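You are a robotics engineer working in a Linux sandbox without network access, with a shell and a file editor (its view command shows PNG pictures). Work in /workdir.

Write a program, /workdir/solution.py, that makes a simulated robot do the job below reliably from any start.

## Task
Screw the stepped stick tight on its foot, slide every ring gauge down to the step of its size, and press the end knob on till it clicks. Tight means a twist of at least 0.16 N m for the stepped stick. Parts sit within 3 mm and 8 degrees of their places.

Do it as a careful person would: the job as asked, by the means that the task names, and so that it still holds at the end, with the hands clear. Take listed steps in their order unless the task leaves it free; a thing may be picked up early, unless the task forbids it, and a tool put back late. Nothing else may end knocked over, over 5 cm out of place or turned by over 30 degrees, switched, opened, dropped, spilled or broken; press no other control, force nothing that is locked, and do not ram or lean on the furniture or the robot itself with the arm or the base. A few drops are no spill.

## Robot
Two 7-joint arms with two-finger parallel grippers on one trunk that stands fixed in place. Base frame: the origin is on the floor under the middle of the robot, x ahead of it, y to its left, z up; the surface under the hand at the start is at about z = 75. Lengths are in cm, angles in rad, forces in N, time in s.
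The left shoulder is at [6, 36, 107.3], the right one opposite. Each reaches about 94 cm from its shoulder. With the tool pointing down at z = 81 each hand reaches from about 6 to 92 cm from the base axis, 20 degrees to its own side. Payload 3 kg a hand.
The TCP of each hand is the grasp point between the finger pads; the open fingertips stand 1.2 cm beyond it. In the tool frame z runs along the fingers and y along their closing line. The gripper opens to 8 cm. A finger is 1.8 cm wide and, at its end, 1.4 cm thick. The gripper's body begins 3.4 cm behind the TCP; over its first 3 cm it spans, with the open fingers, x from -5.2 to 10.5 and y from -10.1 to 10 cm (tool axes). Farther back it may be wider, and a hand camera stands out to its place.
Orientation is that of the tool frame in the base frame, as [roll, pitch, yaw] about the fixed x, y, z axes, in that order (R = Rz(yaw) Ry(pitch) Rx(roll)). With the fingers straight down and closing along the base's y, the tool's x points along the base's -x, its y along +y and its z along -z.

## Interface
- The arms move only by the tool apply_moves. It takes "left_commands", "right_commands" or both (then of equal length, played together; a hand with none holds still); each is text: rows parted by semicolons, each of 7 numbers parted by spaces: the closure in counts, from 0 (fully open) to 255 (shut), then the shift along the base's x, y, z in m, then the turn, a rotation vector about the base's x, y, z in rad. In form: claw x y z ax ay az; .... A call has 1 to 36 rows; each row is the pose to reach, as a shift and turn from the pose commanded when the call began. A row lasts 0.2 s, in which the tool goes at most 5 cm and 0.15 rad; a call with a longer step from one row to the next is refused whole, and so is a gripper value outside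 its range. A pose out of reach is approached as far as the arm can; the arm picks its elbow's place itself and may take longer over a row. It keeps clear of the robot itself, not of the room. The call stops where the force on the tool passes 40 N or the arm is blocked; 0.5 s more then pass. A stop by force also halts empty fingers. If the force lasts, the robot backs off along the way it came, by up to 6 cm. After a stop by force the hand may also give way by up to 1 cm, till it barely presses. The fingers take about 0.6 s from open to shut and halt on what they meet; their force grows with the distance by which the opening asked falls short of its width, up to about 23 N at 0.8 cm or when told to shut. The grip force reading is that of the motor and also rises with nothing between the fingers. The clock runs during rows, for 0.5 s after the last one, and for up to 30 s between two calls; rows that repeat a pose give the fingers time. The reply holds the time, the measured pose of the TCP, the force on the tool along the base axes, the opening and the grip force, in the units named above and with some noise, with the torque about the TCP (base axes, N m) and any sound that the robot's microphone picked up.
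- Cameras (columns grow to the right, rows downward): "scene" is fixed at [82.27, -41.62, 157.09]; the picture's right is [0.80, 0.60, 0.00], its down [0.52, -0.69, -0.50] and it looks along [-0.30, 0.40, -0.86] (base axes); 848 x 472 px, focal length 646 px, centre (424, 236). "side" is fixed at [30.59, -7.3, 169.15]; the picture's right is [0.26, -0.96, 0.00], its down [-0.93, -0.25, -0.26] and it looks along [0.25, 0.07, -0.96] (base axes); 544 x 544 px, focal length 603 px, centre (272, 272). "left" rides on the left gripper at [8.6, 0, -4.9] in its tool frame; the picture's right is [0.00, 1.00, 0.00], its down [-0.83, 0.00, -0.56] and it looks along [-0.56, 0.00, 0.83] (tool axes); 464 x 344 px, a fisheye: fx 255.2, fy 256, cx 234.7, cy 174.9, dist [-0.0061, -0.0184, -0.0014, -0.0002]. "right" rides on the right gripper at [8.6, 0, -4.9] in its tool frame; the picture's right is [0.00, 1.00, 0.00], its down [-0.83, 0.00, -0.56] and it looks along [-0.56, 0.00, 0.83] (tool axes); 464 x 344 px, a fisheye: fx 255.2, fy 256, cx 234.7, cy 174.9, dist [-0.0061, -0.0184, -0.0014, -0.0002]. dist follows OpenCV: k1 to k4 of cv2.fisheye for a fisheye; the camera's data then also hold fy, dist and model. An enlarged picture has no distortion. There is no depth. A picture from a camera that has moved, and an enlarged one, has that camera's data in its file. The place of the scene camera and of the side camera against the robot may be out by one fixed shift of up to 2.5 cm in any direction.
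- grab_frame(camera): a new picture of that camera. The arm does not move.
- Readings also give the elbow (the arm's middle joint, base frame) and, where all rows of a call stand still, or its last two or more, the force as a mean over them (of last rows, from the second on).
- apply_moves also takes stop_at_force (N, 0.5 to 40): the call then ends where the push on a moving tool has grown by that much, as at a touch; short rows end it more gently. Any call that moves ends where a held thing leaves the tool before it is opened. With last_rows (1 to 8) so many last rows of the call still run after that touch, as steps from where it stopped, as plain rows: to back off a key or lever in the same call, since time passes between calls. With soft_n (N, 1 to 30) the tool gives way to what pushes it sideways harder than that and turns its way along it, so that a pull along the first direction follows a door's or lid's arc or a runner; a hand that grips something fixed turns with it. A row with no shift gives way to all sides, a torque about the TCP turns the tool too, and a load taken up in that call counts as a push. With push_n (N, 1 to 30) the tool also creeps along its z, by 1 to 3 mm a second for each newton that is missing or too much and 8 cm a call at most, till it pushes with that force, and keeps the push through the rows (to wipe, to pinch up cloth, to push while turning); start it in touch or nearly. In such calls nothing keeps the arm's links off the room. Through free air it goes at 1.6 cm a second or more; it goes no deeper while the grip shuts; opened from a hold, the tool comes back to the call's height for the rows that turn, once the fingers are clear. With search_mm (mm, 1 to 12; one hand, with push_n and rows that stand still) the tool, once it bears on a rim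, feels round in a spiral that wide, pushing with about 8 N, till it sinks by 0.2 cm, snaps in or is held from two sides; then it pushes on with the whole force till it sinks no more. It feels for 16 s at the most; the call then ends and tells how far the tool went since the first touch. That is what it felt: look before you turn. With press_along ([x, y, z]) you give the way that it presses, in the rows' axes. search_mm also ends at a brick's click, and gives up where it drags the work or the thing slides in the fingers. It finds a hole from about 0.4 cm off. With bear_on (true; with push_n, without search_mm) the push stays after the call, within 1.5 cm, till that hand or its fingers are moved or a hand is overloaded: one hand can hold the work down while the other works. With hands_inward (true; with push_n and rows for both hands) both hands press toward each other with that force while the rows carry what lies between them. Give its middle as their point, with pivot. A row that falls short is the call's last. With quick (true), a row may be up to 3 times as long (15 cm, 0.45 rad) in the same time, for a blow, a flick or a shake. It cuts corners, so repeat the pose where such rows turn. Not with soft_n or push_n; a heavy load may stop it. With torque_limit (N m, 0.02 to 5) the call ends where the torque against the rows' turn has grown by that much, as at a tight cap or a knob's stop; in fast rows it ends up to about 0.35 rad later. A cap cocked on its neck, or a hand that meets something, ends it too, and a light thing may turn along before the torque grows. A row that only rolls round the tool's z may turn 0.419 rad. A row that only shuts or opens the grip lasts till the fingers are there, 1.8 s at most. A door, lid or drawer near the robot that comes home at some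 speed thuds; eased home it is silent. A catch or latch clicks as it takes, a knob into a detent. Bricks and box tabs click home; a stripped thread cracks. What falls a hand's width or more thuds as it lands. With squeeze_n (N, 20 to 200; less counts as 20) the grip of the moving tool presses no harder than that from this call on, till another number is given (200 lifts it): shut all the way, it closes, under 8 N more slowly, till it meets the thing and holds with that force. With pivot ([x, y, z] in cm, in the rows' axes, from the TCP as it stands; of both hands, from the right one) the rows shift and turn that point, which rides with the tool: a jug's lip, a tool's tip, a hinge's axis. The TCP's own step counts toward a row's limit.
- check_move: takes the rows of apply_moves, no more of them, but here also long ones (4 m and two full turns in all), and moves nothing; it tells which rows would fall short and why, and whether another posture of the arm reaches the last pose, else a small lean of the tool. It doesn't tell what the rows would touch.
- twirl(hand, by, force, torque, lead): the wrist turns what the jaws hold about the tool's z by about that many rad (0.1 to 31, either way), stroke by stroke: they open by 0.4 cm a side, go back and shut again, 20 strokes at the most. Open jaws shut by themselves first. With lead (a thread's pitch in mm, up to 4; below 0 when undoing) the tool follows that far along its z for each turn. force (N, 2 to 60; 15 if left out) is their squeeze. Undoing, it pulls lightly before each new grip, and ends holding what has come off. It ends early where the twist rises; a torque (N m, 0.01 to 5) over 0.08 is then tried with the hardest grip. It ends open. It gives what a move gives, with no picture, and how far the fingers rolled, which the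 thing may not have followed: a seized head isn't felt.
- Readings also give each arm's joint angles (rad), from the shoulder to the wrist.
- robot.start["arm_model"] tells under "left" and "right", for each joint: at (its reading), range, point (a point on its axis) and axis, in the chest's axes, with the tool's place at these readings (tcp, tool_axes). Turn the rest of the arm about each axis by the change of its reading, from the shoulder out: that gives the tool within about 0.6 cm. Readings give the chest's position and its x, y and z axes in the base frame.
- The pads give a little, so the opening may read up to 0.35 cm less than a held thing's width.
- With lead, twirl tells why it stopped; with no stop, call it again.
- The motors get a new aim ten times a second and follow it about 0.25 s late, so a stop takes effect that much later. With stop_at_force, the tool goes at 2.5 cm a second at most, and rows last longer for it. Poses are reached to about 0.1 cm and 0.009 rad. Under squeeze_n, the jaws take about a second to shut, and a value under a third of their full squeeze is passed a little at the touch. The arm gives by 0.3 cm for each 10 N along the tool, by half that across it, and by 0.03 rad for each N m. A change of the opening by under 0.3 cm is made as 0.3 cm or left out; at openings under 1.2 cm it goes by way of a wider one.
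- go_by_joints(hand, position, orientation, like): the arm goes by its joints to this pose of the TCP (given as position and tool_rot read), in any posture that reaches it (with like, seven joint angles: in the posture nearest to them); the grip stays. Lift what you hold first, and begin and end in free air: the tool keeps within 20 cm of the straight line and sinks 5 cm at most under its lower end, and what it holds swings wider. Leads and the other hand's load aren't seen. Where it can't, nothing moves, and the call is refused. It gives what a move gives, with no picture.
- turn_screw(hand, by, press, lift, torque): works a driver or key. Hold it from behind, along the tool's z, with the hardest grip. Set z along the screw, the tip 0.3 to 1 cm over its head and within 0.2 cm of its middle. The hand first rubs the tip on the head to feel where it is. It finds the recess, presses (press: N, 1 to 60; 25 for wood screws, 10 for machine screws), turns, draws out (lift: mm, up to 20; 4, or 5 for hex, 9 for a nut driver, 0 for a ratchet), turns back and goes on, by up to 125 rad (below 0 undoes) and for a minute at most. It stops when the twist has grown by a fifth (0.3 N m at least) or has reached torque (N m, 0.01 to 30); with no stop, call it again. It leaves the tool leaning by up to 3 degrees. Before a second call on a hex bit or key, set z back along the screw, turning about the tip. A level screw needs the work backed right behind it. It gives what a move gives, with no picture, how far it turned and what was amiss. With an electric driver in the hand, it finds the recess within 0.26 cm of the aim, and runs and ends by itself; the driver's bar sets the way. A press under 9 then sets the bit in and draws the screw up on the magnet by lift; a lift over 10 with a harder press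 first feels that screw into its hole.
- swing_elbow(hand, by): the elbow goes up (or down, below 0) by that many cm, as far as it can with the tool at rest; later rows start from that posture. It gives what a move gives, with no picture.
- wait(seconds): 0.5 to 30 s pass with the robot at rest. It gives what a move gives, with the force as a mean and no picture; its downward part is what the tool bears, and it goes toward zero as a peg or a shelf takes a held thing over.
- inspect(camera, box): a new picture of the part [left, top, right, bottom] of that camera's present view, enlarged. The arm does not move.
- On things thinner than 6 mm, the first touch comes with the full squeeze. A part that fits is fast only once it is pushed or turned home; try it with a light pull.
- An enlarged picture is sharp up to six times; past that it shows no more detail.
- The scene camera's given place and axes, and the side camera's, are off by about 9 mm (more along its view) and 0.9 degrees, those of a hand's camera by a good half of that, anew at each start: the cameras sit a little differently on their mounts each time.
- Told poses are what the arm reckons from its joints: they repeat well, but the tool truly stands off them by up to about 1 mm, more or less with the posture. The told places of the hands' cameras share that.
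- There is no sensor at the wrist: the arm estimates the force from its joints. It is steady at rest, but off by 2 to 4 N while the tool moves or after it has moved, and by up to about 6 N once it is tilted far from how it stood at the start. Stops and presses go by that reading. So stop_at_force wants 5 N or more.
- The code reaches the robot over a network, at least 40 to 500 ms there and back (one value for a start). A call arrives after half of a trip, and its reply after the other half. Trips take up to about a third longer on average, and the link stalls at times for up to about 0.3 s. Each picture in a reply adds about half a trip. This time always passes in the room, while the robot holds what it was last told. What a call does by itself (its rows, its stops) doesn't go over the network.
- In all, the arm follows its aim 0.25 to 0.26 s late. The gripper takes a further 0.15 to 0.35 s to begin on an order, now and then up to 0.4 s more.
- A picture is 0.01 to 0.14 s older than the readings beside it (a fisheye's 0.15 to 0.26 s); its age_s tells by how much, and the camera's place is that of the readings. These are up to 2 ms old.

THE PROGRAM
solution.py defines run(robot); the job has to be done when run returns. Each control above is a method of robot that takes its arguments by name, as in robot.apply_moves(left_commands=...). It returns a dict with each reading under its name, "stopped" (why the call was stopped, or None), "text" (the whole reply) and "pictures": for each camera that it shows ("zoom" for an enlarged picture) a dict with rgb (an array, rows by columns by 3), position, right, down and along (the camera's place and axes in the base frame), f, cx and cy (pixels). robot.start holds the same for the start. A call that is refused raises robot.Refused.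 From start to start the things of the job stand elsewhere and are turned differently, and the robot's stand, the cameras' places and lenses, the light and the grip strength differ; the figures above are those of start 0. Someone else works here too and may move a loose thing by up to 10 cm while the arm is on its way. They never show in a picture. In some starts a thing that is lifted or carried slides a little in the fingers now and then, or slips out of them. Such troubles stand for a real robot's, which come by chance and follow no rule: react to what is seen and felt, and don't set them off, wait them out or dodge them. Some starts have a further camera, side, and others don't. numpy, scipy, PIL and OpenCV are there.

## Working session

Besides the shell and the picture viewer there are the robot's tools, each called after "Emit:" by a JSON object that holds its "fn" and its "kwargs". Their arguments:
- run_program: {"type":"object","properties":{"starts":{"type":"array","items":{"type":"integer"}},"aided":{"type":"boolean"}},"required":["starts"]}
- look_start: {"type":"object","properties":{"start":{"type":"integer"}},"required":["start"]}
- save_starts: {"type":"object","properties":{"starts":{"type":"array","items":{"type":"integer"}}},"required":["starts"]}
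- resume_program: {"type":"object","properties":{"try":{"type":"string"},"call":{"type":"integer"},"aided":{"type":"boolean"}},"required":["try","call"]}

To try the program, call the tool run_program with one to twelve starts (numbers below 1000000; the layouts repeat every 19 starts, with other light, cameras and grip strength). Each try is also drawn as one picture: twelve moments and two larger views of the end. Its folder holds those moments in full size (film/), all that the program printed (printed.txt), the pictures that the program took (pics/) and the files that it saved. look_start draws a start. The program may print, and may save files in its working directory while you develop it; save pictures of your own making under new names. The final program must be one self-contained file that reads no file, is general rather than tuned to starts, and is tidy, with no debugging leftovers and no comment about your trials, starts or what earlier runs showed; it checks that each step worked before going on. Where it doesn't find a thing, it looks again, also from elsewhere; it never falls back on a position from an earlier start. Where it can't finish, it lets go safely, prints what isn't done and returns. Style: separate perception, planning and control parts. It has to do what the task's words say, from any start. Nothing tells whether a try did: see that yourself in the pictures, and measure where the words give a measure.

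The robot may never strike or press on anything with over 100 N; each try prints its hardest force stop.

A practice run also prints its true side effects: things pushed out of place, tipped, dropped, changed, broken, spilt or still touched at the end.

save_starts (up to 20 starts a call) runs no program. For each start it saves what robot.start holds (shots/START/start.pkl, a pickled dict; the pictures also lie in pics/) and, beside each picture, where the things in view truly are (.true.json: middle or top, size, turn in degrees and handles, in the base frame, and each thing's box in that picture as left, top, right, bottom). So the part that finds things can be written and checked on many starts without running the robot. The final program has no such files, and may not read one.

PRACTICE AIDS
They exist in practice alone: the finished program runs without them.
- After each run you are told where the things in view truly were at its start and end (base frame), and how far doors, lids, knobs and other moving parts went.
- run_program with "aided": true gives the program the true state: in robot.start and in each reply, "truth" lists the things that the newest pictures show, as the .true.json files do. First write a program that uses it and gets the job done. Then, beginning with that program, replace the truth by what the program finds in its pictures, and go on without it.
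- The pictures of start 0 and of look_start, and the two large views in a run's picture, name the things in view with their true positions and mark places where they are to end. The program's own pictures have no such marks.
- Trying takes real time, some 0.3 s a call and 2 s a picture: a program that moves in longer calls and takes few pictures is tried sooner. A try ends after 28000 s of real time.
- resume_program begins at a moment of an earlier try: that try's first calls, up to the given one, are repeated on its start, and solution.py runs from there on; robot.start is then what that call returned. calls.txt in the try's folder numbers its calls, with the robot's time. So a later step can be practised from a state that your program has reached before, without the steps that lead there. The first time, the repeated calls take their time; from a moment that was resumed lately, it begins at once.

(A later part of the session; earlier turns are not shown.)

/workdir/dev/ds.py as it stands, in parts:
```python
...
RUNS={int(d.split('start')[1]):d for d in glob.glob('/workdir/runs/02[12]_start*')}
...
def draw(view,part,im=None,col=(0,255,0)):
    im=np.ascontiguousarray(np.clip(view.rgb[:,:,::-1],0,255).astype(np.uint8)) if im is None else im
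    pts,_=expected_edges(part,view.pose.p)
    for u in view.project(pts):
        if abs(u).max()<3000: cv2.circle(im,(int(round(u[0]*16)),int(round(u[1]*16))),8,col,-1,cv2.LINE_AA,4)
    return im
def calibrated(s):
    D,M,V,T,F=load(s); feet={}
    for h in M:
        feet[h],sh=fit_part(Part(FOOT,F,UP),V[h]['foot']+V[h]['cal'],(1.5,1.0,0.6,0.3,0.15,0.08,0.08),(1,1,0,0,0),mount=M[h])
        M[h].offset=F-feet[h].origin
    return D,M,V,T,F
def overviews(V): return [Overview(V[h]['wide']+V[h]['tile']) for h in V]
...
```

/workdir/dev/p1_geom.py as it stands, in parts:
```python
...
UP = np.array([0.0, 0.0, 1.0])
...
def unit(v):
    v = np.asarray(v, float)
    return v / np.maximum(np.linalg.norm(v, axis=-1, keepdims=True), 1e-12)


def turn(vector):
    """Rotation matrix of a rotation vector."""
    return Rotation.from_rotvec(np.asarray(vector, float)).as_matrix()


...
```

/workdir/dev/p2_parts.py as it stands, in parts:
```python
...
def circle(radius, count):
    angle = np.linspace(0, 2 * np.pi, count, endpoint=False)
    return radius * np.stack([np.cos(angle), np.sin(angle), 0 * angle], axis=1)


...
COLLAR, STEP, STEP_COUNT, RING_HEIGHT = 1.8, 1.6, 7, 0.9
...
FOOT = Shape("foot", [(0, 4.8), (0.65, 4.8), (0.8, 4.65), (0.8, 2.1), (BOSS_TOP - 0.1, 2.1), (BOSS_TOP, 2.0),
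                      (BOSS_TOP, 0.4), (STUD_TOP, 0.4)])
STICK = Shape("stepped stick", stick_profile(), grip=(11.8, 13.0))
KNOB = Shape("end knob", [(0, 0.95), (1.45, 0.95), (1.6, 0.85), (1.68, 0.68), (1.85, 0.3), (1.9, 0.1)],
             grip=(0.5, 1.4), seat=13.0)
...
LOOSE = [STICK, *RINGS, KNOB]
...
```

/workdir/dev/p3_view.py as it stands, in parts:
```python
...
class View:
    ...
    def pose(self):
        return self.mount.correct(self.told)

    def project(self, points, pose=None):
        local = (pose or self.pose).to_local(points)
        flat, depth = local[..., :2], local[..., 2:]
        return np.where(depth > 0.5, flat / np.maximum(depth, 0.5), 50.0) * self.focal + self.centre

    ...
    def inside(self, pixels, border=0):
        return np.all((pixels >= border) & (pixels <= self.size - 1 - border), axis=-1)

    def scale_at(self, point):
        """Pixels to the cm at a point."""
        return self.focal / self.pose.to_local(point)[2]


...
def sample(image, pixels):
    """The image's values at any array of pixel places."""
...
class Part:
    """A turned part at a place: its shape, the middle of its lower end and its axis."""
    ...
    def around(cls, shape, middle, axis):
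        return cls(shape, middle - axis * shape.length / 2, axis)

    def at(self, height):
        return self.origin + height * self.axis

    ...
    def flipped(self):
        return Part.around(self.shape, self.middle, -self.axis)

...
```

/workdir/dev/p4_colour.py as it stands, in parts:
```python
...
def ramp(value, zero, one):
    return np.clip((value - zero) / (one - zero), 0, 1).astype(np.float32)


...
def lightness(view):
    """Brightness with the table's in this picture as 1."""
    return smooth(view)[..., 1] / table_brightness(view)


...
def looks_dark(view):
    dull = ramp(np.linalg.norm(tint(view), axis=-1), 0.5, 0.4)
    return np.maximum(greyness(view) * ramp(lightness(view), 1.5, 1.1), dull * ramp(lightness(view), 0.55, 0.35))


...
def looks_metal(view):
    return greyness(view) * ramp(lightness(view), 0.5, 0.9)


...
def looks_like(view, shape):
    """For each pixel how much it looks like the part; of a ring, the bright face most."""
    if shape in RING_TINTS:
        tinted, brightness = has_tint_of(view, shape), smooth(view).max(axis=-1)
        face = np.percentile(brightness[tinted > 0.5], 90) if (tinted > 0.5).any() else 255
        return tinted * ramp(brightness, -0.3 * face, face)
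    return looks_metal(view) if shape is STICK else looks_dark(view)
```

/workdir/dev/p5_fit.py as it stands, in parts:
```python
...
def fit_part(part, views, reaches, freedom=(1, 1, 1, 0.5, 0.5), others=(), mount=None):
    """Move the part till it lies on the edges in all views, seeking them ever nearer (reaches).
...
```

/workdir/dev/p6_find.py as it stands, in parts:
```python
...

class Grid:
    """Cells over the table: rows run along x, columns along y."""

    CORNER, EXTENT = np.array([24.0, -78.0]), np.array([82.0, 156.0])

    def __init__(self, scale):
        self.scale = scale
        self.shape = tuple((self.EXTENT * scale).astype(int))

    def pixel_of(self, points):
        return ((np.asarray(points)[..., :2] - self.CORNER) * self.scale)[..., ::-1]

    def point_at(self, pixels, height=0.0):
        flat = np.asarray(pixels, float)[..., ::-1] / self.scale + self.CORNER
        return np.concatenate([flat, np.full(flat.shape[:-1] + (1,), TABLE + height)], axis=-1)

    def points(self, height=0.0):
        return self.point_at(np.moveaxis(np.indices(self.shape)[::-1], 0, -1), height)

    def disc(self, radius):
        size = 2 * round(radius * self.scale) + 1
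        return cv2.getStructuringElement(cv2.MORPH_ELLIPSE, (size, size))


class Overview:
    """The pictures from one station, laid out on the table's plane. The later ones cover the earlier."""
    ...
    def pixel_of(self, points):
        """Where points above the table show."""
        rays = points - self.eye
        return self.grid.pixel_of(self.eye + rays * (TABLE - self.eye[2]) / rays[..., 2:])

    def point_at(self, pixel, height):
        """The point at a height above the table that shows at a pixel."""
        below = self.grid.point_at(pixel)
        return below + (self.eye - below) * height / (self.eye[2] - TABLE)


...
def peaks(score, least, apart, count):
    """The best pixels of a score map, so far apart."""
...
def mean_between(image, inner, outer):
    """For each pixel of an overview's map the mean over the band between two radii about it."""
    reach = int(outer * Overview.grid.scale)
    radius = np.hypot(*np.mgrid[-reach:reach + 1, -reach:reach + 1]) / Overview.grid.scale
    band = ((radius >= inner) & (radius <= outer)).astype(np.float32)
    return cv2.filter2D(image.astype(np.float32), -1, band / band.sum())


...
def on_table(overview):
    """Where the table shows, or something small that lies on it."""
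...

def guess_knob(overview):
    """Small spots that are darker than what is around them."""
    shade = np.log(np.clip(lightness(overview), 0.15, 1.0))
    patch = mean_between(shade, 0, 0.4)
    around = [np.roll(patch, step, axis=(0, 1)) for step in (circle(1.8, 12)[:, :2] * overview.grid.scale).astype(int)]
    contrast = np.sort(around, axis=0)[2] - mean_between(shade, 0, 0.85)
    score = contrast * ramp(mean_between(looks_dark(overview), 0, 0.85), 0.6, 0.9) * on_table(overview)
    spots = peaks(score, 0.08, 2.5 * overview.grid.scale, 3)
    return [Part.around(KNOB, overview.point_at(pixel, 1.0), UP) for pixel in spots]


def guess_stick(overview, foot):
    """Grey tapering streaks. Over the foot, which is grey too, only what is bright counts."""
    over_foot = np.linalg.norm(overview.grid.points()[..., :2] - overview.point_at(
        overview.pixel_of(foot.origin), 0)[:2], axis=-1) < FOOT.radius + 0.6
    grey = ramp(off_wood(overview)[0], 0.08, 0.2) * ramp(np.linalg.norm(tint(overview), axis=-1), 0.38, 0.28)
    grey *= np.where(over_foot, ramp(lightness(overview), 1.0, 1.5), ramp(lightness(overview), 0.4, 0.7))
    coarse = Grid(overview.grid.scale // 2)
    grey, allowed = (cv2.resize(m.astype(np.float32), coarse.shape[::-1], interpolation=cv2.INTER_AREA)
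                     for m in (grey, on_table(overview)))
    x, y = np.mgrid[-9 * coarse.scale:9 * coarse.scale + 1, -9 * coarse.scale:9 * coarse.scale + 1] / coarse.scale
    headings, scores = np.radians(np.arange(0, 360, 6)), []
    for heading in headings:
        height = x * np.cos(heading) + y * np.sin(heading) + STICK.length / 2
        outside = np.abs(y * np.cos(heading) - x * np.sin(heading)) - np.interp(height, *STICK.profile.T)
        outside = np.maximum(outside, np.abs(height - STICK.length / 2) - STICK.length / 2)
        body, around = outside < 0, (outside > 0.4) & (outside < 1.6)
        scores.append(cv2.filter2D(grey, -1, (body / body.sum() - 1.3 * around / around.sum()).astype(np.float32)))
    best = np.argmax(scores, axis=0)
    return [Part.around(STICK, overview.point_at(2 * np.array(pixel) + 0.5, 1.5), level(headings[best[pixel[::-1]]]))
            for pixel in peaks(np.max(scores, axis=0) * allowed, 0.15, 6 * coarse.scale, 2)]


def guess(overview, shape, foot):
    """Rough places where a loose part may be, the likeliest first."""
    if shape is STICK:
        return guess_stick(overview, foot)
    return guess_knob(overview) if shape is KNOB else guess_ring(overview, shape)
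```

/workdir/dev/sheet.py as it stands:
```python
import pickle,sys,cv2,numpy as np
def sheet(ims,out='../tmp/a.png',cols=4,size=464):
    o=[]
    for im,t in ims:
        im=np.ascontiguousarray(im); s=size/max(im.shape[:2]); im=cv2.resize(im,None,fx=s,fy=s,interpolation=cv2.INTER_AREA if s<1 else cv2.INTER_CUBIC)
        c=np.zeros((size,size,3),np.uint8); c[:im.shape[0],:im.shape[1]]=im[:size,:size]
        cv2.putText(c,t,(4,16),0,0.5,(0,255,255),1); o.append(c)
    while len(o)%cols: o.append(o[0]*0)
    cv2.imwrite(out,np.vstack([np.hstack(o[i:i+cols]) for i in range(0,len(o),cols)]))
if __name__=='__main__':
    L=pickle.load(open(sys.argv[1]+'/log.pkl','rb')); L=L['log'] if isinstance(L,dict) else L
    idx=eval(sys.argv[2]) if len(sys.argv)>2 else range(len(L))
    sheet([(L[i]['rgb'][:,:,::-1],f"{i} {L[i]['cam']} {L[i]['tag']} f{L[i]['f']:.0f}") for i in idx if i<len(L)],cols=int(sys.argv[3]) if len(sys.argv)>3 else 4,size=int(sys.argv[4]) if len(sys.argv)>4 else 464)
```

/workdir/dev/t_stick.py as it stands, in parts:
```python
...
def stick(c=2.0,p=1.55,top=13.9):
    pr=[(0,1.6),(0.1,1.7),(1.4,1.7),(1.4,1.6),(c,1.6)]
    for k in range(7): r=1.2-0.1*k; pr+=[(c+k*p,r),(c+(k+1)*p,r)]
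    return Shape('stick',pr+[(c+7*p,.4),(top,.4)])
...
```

View /workdir/tmp/a.png

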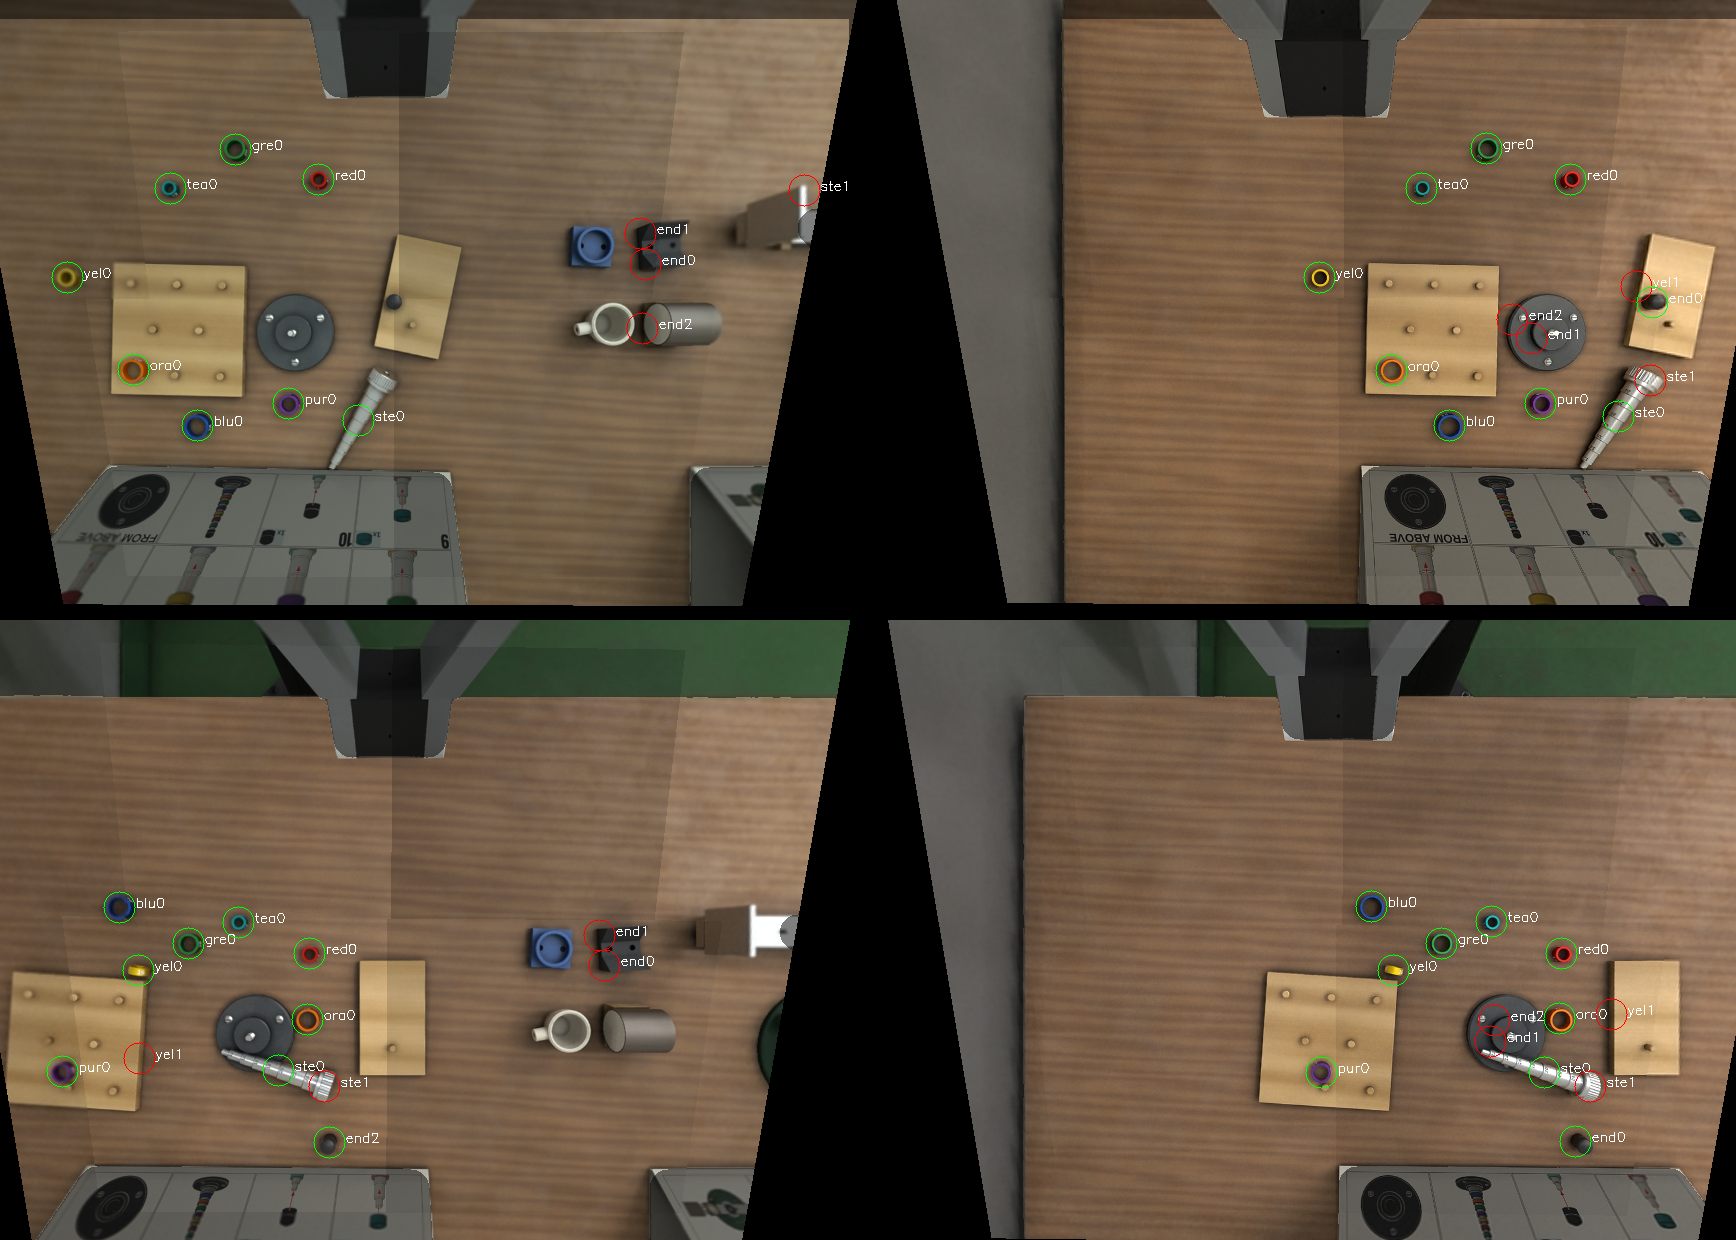

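```bash
cd /workdir/dev && python3 - <<'E'
s=open('p6_find.py').read()
a=s.index('def guess_knob'); b=s.index('def guess_stick')
s=s[:a]+'''def standing_out(image, radius):
    """By how much a spot of this radius is higher in a map than nearly all that is around it."""
    patch = mean_between(image, 0, 0.4)
    steps = (circle(radius + 1.0, 12)[:, :2] * Overview.grid.scale).astype(int)
    return mean_between(image, 0, radius) - np.sort([np.roll(patch, step, axis=(0, 1)) for step in steps], axis=0)[-3]


def over_foot(overview, foot, rim):
    places = np.moveaxis(np.indices(overview.grid.shape)[::-1], 0, -1)
    return np.linalg.norm(places - overview.pixel_of(foot.at(0.5)), axis=-1) < (FOOT.radius + rim) * overview.grid.scale


def guess_knob(overview, foot):
    """Small dark grey spots. Over the foot, which is dark too, spots that are darker still."""
    apart = 2.5 * overview.grid.scale
    alone = standing_out(looks_dark(overview), 0.85) * on_table(overview)
    darker = standing_out(-np.log(np.clip(lightness(overview), 0.15, 1.0)), 0.85) * over_foot(overview, foot, 1.5)
    darker *= mean_between(looks_dark(overview), 0, 0.85) > 0.75
    return [Part.around(KNOB, overview.point_at(pixel, height), UP)
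            for score, least, height in ((alone, 0.25, 1.0), (darker, 0.12, 1.6))
            for pixel in peaks(score, least, apart, 2)]


'''+s[b:]
s=s.replace('''    over_foot = np.linalg.norm(overview.grid.points()[..., :2] - overview.point_at(
        overview.pixel_of(foot.origin), 0)[:2], axis=-1) < FOOT.radius + 0.6
''','').replace("np.where(over_foot, ramp(lightness(overview), 1.0, 1.5), ramp(lightness(overview), 0.4, 0.7))","ramp(lightness(overview) - 0.7 * over_foot(overview, foot, 0.6), 0.4, 0.7)")
s=s.replace("return guess_knob(overview) if","return guess_knob(overview, foot) if")
s+='''

def sharpest_views(views, point):
    """For each place of a camera the view that shows a point largest."""
    best = {}
    for view in sorted(views, key=lambda view: view.focal):
        if view.inside(view.project(point), 2.0 * view.scale_at(point)):
            best[tuple(np.round(view.told.p))] = view
    return list(best.values())


def other_ways_to_lie(rough):
    """How else a part may lie about a rough place."""
    if rough.shape is STICK:
        return [rough.flipped()]
    leans = [(90, 8)] if rough.shape is KNOB else [(30, 6), (60, 6), (88, 6)]
    return [Part.around(rough.shape, rough.middle + 0.2 * UP, turn(np.radians(lean) * way) @ UP)
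            for lean, count in leans for way in circle(1.0, count)]


def locate(roughs, views, others):
    """The place near any of the rough ones where a part fits the views best, or None."""
    def settle(part, lean):
        near = sharpest_views(views, part.middle)
        return fit_part(part, near, (0.9, 0.6, 0.35, 0.2, 0.12, 0.08), (1, 1, 1, lean, lean), others)

    fits = [settle(rough, 0.2 if rough.shape is STICK else 0.0) for rough in roughs]
    fits = [(part, share + PLAIN_BONUS) for part, share in fits]
    if max((share for _, share in fits), default=1) < 0.9:
        fits += [settle(part, 0.5) for rough in roughs for part in other_ways_to_lie(rough)]
    part, share = max(fits, key=lambda fit: fit[1], default=(None, 0.0))
    return part, share
'''
s=s.replace('class Grid:','PLAIN_BONUS = 0.05\n\n\nclass Grid:')
open('p6_find.py','w').write(s)
E
cat > t_loc.py <<'E'
from ds import *
np.set_printoptions(precision=2,suppress=True,linewidth=200)
ims=[]
for s in ([int(a) for a in sys.argv[1:]] or sorted(RUNS)):
    D,M,V,T,F=calibrated(s); t=time.time(); O=overviews(V); foot=Part(FOOT,F,UP)
    views=[v for h in V for k in V[h] if k!='cal' for v in V[h][k]]
    line=f'{s:2d} '; found=[]
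    for sh in LOOSE:
        G=[g for o in O for g in guess(o,sh,foot)]
        p,share=locate(G,views,found+[foot]); tr=T[sh.name]
        if p is None: line+='| NONE '; continue
        found.append(p); d=p.middle-tr['centre']; tl=np.degrees(p.tilt); tt=tr['tilt']
        if sh.bore: tl=min(tl,180-tl); tt=min(tt,180-tt)
        bad=np.abs(d).max()>0.2 or abs(tl-tt)>5 or share<0.65
        line+=f'|{sh.name[:3]} {share:.2f} {np.linalg.norm(d[:2]):.2f} {d[2]:+.2f}'+(f' {tl:.0f}/{tt}' if tt or tl else '')+('!!' if bad else '')
        if bad: ims+=[(draw(v,p)[ (lambda u,r:(slice(max(0,int(u[1]-r)),int(u[1]+r)),slice(max(0,int(u[0]-r)),int(u[0]+r))))(v.project(p.middle),(sh.length/2+2)*v.scale_at(p.middle))],f'{s} {sh.name[:5]} {share:.2f}') for v in sharpest_views(views,p.middle)]
    print(line,'%.1fs'%(time.time()-t))
if ims: sheet(ims[:30],cols=6,size=300)
E
python3 t_loc.py
```

```text
 1 |ste 0.49 0.13 -0.23 97/96!!|blu 0.84 0.03 -0.04 5/6|ora 0.90 0.03 +0.08|gre 0.95 0.11 -0.05|pur 0.90 0.04 +0.06|yel 0.91 0.03 +0.04|red 0.84 0.01 +0.03|tea 0.82 0.10 -0.04 10/0!!|end 1.03 0.04 +0.05 9.9s
 2 |ste 0.49 0.02 -0.10 96/96!!|blu 0.78 0.08 -0.00|ora 0.86 0.05 +0.04 2/0|gre 0.75 0.12 +0.01|pur 0.79 0.02 +0.14|yel 0.84 0.10 +0.18 8/0!!|red 0.92 0.11 -0.13|tea 0.77 0.03 +0.16 2/0|end 0.95 0.04 +0.15 12.0s
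 3 |ste 0.55 0.50 -0.16 100/101!!|blu 0.85 0.02 -0.06 19/21|ora 0.90 0.03 +0.10|gre 0.89 0.08 +0.04|pur 0.78 0.09 +0.08|yel 0.91 0.13 +0.14|red 0.84 0.12 +0.09 4/0|tea 0.84 0.01 +0.16|end 1.01 0.06 +0.11 9.9s
 4 |ste 0.51 0.02 -0.16 95/96!!|blu 0.90 0.04 +0.06|ora 0.93 0.07 +0.10|gre 0.85 0.04 +0.06|pur 0.96 0.06 +0.01|yel 0.94 0.04 +0.10|red 0.93 0.04 +0.08|tea 0.88 0.10 +0.08|end 0.82 0.11 +0.07 10.3s
 5 |ste 0.45 0.29 -0.09 90/90!!|blu 0.82 0.02 +0.08|ora 0.95 0.08 +0.02|gre 0.83 0.00 +0.08|pur 0.83 0.02 +0.04 33/32|yel 0.89 0.05 +0.10|red 0.95 0.04 +0.09|tea 0.84 0.05 +0.09|end 1.01 0.07 +0.14 10.4s
 6 |ste 0.45 1.41 -0.45 87/91!!|blu 0.85 0.05 +0.09|ora 0.77 0.06 +0.10|gre 0.92 0.06 +0.09|pur 0.85 0.06 +0.06|yel 0.79 0.06 +0.07|red 0.43 0.04 +0.19 86/90!!|tea 0.81 0.09 +0.15 6/0!!|end 0.89 0.04 +0.12 14.8s
 7 |ste 0.59 0.12 +0.14 88/89!!|blu 0.85 0.03 +0.07|ora 0.93 0.06 +0.14|gre 0.91 0.04 +0.10|pur 0.73 0.03 -0.07 37/37|yel 0.87 0.09 +0.12 7/0!!|red 0.84 0.03 +0.11|tea 0.79 0.06 +0.08 7/0!!|end 1.00 0.06 +0.08 10.7s
 8 |ste 0.51 0.07 -0.13 96/96!!|blu 0.78 0.06 +0.05|ora 0.92 0.03 +0.12|gre 0.86 0.05 +0.05|pur 0.85 0.09 +0.03|yel 0.85 0.05 +0.04|red 0.82 0.09 -0.01|tea 0.82 0.05 +0.09|end 0.85 0.05 +0.08 13.4s
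 9 |ste 0.47 43.06 +0.26 92/101!!|blu 0.87 0.08 +0.04|ora 0.90 0.05 +0.03|gre 0.89 0.05 +0.04|pur 0.94 0.07 +0.02|yel 0.90 0.08 +0.06|red 0.84 0.04 +0.02 10/11|tea 0.88 0.10 +0.03|end 1.05 0.06 +0.10 12.6s
10 |ste 0.53 0.03 -0.23 95/96!!|blu 0.82 0.08 +0.06|ora 0.79 0.03 +0.07|gre 0.88 0.07 +0.03 31/31|pur 0.91 0.02 +0.08|yel 0.88 0.02 +0.07|red 0.96 0.07 +0.06|tea 0.87 0.03 +0.04|end 1.02 0.02 +0.11 12.0s
11 |ste 0.47 36.62 +0.20 95/101!!|blu 0.85 0.01 +0.08|ora 0.88 0.02 +0.07|gre 0.82 0.06 +0.12|pur 0.92 0.02 +0.10|yel 0.80 0.02 +0.10|red 0.73 0.05 +0.06 37/37|tea 0.75 0.07 +0.12|end 0.75 0.03 +0.01 96/98 15.3s
13 |ste 0.54 0.10 -0.12 95/96!!|blu 0.89 0.10 +0.04|ora 0.84 0.07 +0.06|gre 0.94 0.05 +0.02|pur 0.88 0.09 +0.08 1/0|yel 0.87 0.07 -0.01 8/0!!|red 0.88 0.06 +0.03|tea 0.83 0.04 +0.04|end 0.96 0.04 +0.07 13.0s
14 |ste 0.53 0.05 +0.03 90/90!!|blu 0.81 0.04 +0.07|ora 0.94 0.02 +0.11|gre 0.82 0.03 +0.11|pur 0.95 0.05 +0.04|yel 0.56 0.04 +0.04 88/90!!|red 0.91 0.01 +0.09|tea 0.79 0.07 +0.13|end 1.01 0.07 +0.07 10.9s
15 |ste 0.58 0.08 -0.11 95/96!!|blu 0.84 0.03 +0.13|ora 0.66 0.03 -0.03 42/42|gre 0.92 0.02 +0.01|pur 0.94 0.03 +0.08|yel 0.94 0.03 +0.03 37/37|red 0.87 0.04 +0.13|tea 0.88 0.02 +0.05|end 0.97 0.04 +0.11 9.6s
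18 |ste 0.47 0.34 -0.08 83/85!!|blu 0.90 0.12 +0.09|ora 0.93 0.04 +0.06|gre 0.81 0.08 +0.13|pur 0.75 0.03 +0.09|yel 0.92 0.02 +0.04|red 0.80 0.06 +0.09|tea 0.85 0.07 +0.03|end 0.65 31.56 +0.09 0/10!! 10.5s
19 |ste 0.40 0.59 -0.04 90/91!!|blu 0.89 0.06 -0.01|ora 0.87 0.05 +0.03|gre 0.89 0.05 +0.06|pur 0.82 0.04 +0.05|yel 0.87 0.06 +0.09|red 0.76 0.06 +0.03 47/46|tea 0.84 0.03 +0.04|end 1.03 0.04 +0.13 13.3s
```

View /workdir/tmp/a.png

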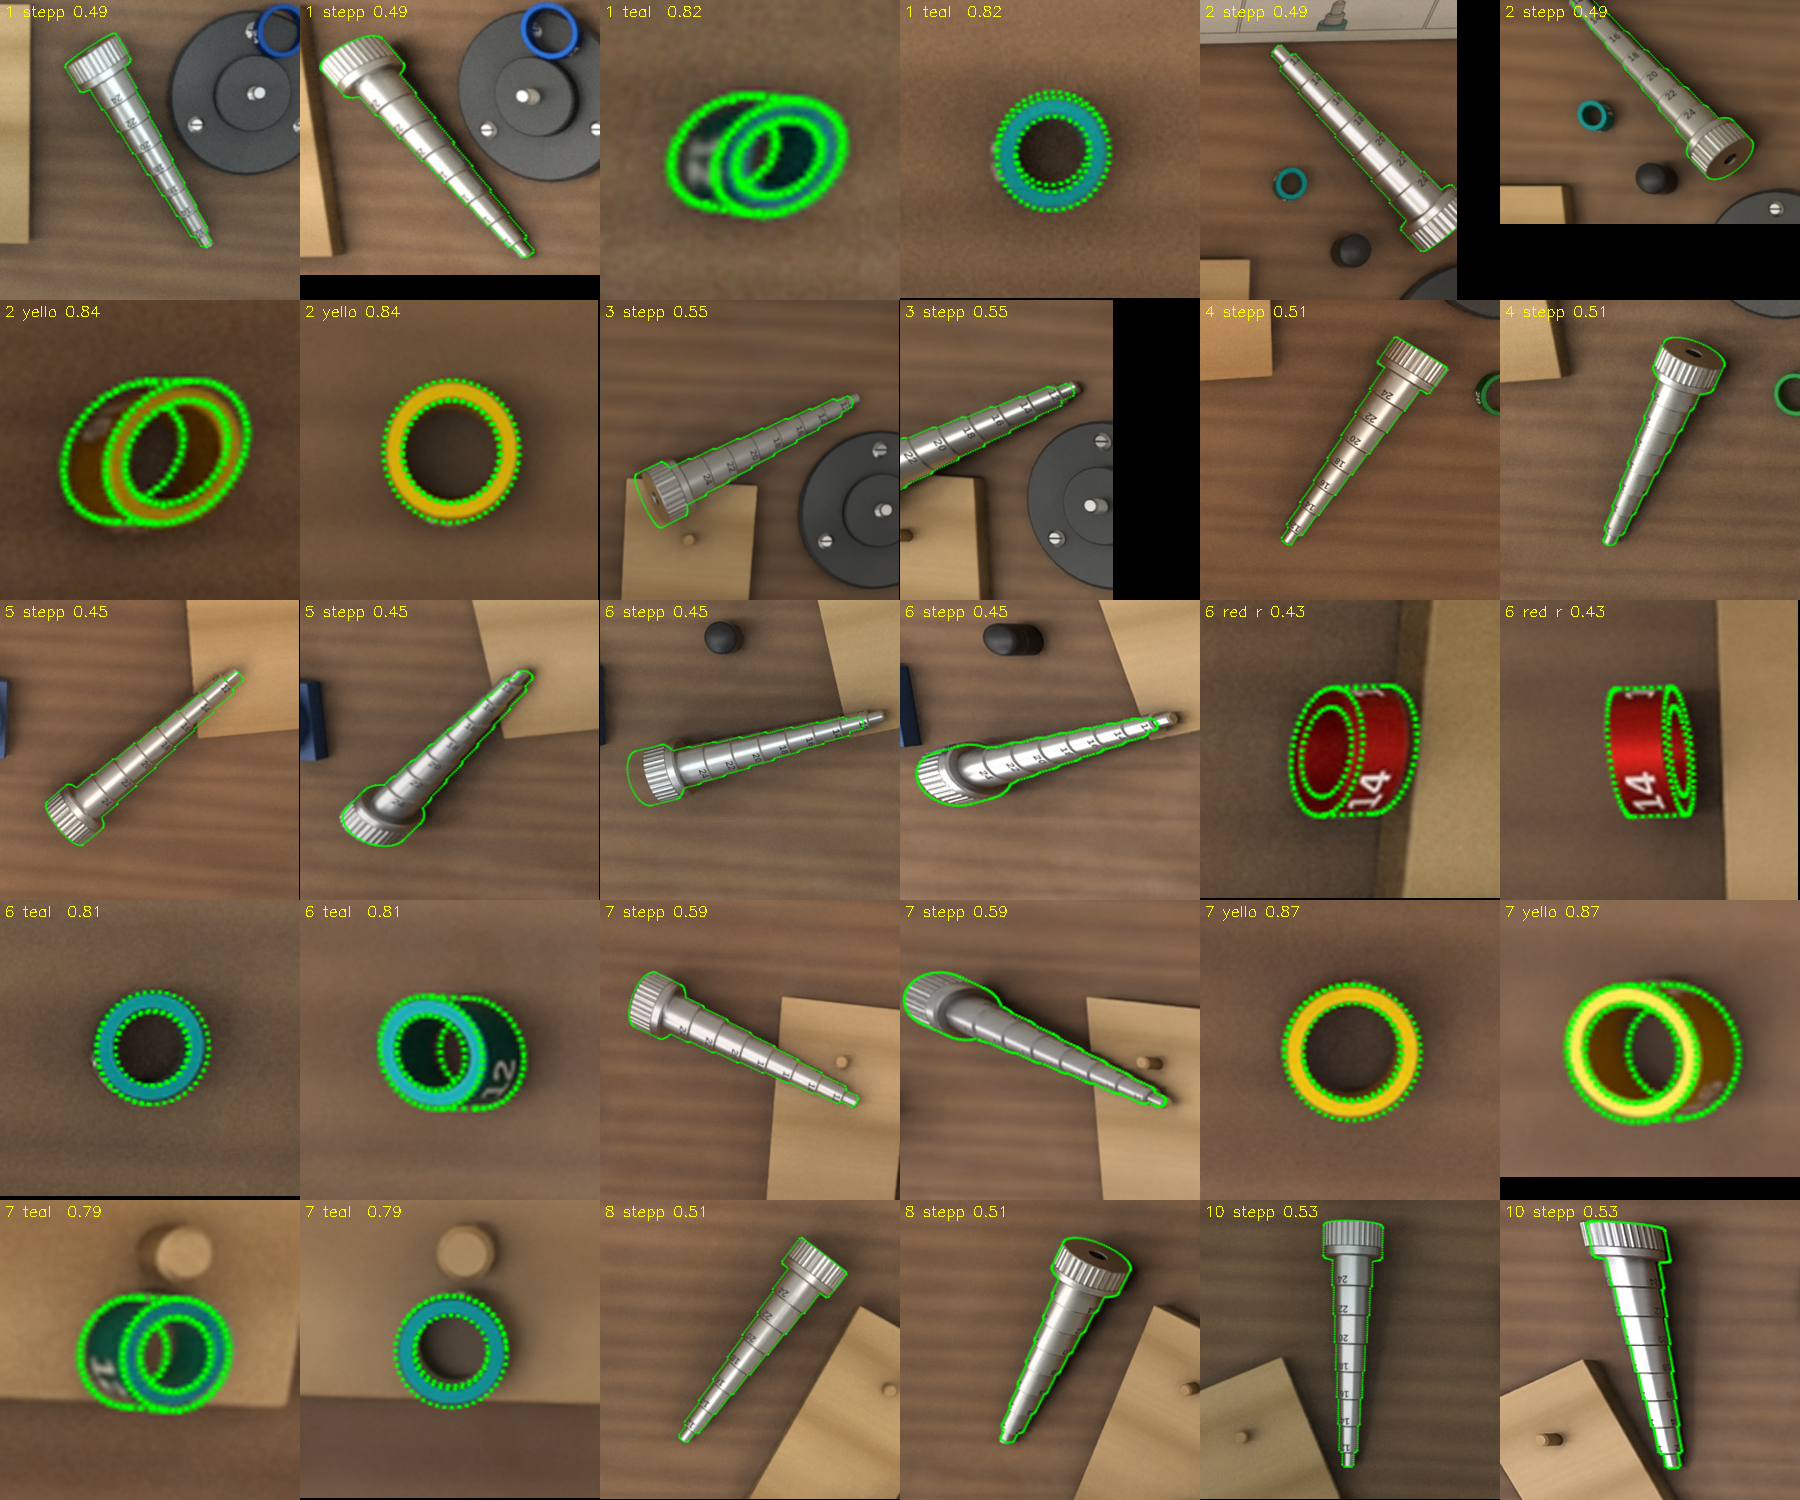

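```bash
cd /workdir/dev && python3 - <<'E'
s=open('p5_fit.py').read()
s+='''

def slide_to_shoulders(stick, views, reach):
    """Move a lying stick along its axis till its shoulders lie on the dark lines across it in the views.

    Gives the stick, and how plainly the lines and both ends show there (0 to 1)."""
    heights, shifts = np.arange(-4.0, STICK.length + 4.0, 0.04), np.arange(-reach, reach, 0.04)
    shoulders = COLLAR + STEP * np.arange(1, STEP_COUNT + 1) - 0.05
    lines, ends = [], []
    for view in views:
        toward = unit(np.cross(stick.axis, np.cross(view.pose.p - stick.middle, stick.axis)))
        front = turn(np.outer(np.linspace(-0.6, 0.6, 9), stick.axis)) @ toward
        radii = np.interp(heights, *STICK.profile.T)
        pixels = view.project(stick.at(heights[:, None, None]) + radii[:, None, None] * front)
        seen = view.inside(pixels).all(axis=1)
        light = np.log(sample(lightness(view), pixels) + 0.05)
        dip = np.median(ndimage.median_filter(light, (17, 1)) - light, axis=1)
        dip = ndimage.gaussian_filter1d(np.clip(dip / 0.15, 0, 1), 1.0)
        metal = sample(looks_metal(view), pixels).mean(axis=1)

        def read(values, places):
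            return np.interp(np.add.outer(shifts, places), heights, np.where(seen, values, np.nan))

        lines.append(read(dip, shoulders))
        ends += [read(metal, [0.3, 0.8]) - read(metal, [-0.6, -1.1]),
                 read(metal, [13.2, 13.6]) - read(metal, [14.4, 14.9])]
    lines, ends = (np.ma.masked_invalid(np.hstack(rows)).mean(axis=1).filled(0) for rows in (lines, ends))
    score = lines * np.clip(0.5 + ends, 0.2, 1.0)
    return replace(stick, origin=stick.at(shifts[score.argmax()])), float(score.max())
'''
open('p5_fit.py','w').write(s)
s=open('p4_colour.py').read()
s=s.replace("    return looks_metal(view) if shape is STICK else looks_dark(view)","""    if shape is KNOB:
        return looks_dark(view) * ramp(lightness(view), 1.3, 0.2)
    return looks_metal(view) if shape is STICK else looks_dark(view)""")
open('p4_colour.py','w').write(s)
s=open('p6_find.py').read()
a=s.index('def other_ways_to_lie')
s=s[:a]+'''def other_ways_to_lie(rough):
    """How else a ring or the knob may lie about a rough place."""
    leans = [(90, 8)] if rough.shape is KNOB else [(30, 6), (60, 6), (88, 4)]
    return [Part.around(rough.shape, rough.middle + 0.2 * UP, turn(np.radians(lean) * way) @ UP)
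            for lean, count in leans for way in circle(1.0, count)]


def settle(rough, views, others, lean):
    """A part fitted to the views from a rough place, and how well it fits."""
    views = sharpest_views(views, rough.middle, rough.shape.length / 2 + 1.0)
    part, share = fit_part(rough, views, (0.9, 0.6, 0.35, 0.2, 0.12, 0.08), (1, 1, 1, lean, lean), others)
    if part.shape is STICK and part.tilt > 0.6 and share > 0.1:
        part, _ = slide_to_shoulders(part, views, 2.4)
        part, _ = fit_part(part, views, (0.3, 0.2, 0.15), (1, 1, 1, lean, lean), others)
        return slide_to_shoulders(part, views, 0.8)
    return part, share


def locate(roughs, views, others):
    """The place near any of the rough ones where a part fits the views best, and how well it fits."""
    roughs = [rough for k, rough in enumerate(roughs)
              if all(np.linalg.norm(rough.origin - earlier.origin) > 0.5 for earlier in roughs[:k])]
    fits = [settle(rough, views, others, 0.2 if rough.tilt else 0.0) for rough in roughs]
    part, share = max(fits, key=lambda fit: fit[1], default=(None, 0.0))
    if part is None or part.shape is STICK or share > 0.78:
        return part, share
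    fits = [settle(way, views, others, 0.5) for rough in roughs for way in other_ways_to_lie(rough)]
    leaning, better = max(fits, key=lambda fit: fit[1])
    return (leaning, better) if better > share + 0.08 else (part, share)
'''
s=s.replace('PLAIN_BONUS = 0.05\n\n\n','')
s=s.replace('''def sharpest_views(views, point):
    """For each place of a camera the view that shows a point largest."""''','''def sharpest_views(views, point, radius):
    """For each place of a camera the view that shows a ball about a point largest."""''').replace("2.0 * view.scale_at(point)","radius * view.scale_at(point)")
open('p6_find.py','w').write(s)
s=open('t_loc.py').read()
s=s.replace("sharpest_views(views,p.middle)","sharpest_views(views,p.middle,sh.length/2+1)").replace("share<0.65","share<(0.35 if sh is STICK else 0.6)").replace(">0.2 or",">0.25 or")
s=s.replace("        found.append(p);","        fs=locate([g for g in G if np.linalg.norm(g.middle-tr['centre'])>3+4*(sh is STICK)],views,found+[foot])[1] if FALSE else 0\n        found.append(p);").replace("+('!!' if bad else '')","+('!!' if bad else '')+(f' F{fs:.2f}' if fs>.1 else '')").replace("ims=[]","ims=[]; FALSE=1")
s=s.replace("line+=f'|{sh.name[:3]}","if bad or fs>.2 or not sh.bore or tl or tt: line+=f'|{sh.name[:3]}")
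open('t_loc.py','w').write(s)
E
python3 t_loc.py
```

```text
 1 |ste 0.59 0.09 -0.20 97/96|blu 0.84 0.03 -0.04 5/6|end 0.98 0.04 +0.05 F0.75 7.0s
 2 |ste 0.54 0.05 -0.01 96/96|yel 0.81 0.10 +0.20 9/0!! F0.24|end 0.90 0.04 +0.15 F0.37 9.8s
 3 |ste 0.59 0.03 -0.09 99/101|blu 0.85 0.02 -0.06 19/21|red 0.84 0.12 +0.09 4/0|end 0.96 0.06 +0.11 F0.33 7.5s
 4 |ste 0.47 0.02 -0.17 96/96|end 0.75 0.10 +0.07 F0.46 8.8s
 5 |ste 0.39 0.27 -0.06 90/90|pur 0.83 0.02 +0.04 33/32|end 0.96 0.07 +0.14 F0.33 6.3s
 6 |ste 0.37 0.03 -0.19 85/91!!|red 0.43 0.04 +0.19 86/90!!|tea 0.80 0.09 +0.15 6/0!!|end 0.84 0.04 +0.12 F0.45 9.7s
 7 |ste 0.65 0.04 +0.09 89/89|pur 0.73 0.03 -0.07 37/37|end 0.95 0.06 +0.08 F0.20 8.1s
 8 |ste 0.39 0.11 -0.15 96/96|end 0.78 0.05 +0.08 F0.51 7.1s
 9 |ste 0.17 0.11 -0.14 101/101!!|red 0.84 0.04 +0.02 10/11|end 1.00 0.06 +0.10 F0.71 6.6s
10 |ste 0.93 0.06 -0.24 95/96|gre 0.88 0.07 +0.03 31/31|tea 0.82 0.03 +0.04 F0.24|end 0.97 0.02 +0.11 F0.65 7.1s
11 |ste 0.44 0.39 -0.45 99/101!!|red 0.73 0.05 +0.06 37/37|end 0.76 0.04 +0.01 96/98 F0.29 10.9s
13 |ste 0.42 0.08 -0.13 95/96|end 0.91 0.04 +0.07 F0.64 5.2s
14 |ste 0.65 0.03 +0.03 90/90|yel 0.56 0.05 +0.06 88/90!! F0.17|end 0.97 0.07 +0.07 F0.65 8.9s
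15 |ste 0.49 0.04 -0.01 96/96|ora 0.66 0.03 -0.03 42/42|yel 0.94 0.03 +0.03 37/37|end 0.91 0.04 +0.11 F0.32 6.8s
18 |ste 0.51 0.08 -0.06 86/85|end 0.60 31.55 +0.10 0/10!! F0.60 9.6s
19 |ste 0.50 0.03 -0.06 90/91|red 0.76 0.07 +0.03 47/46|end 0.98 0.04 +0.13 F0.56 7.4s
```

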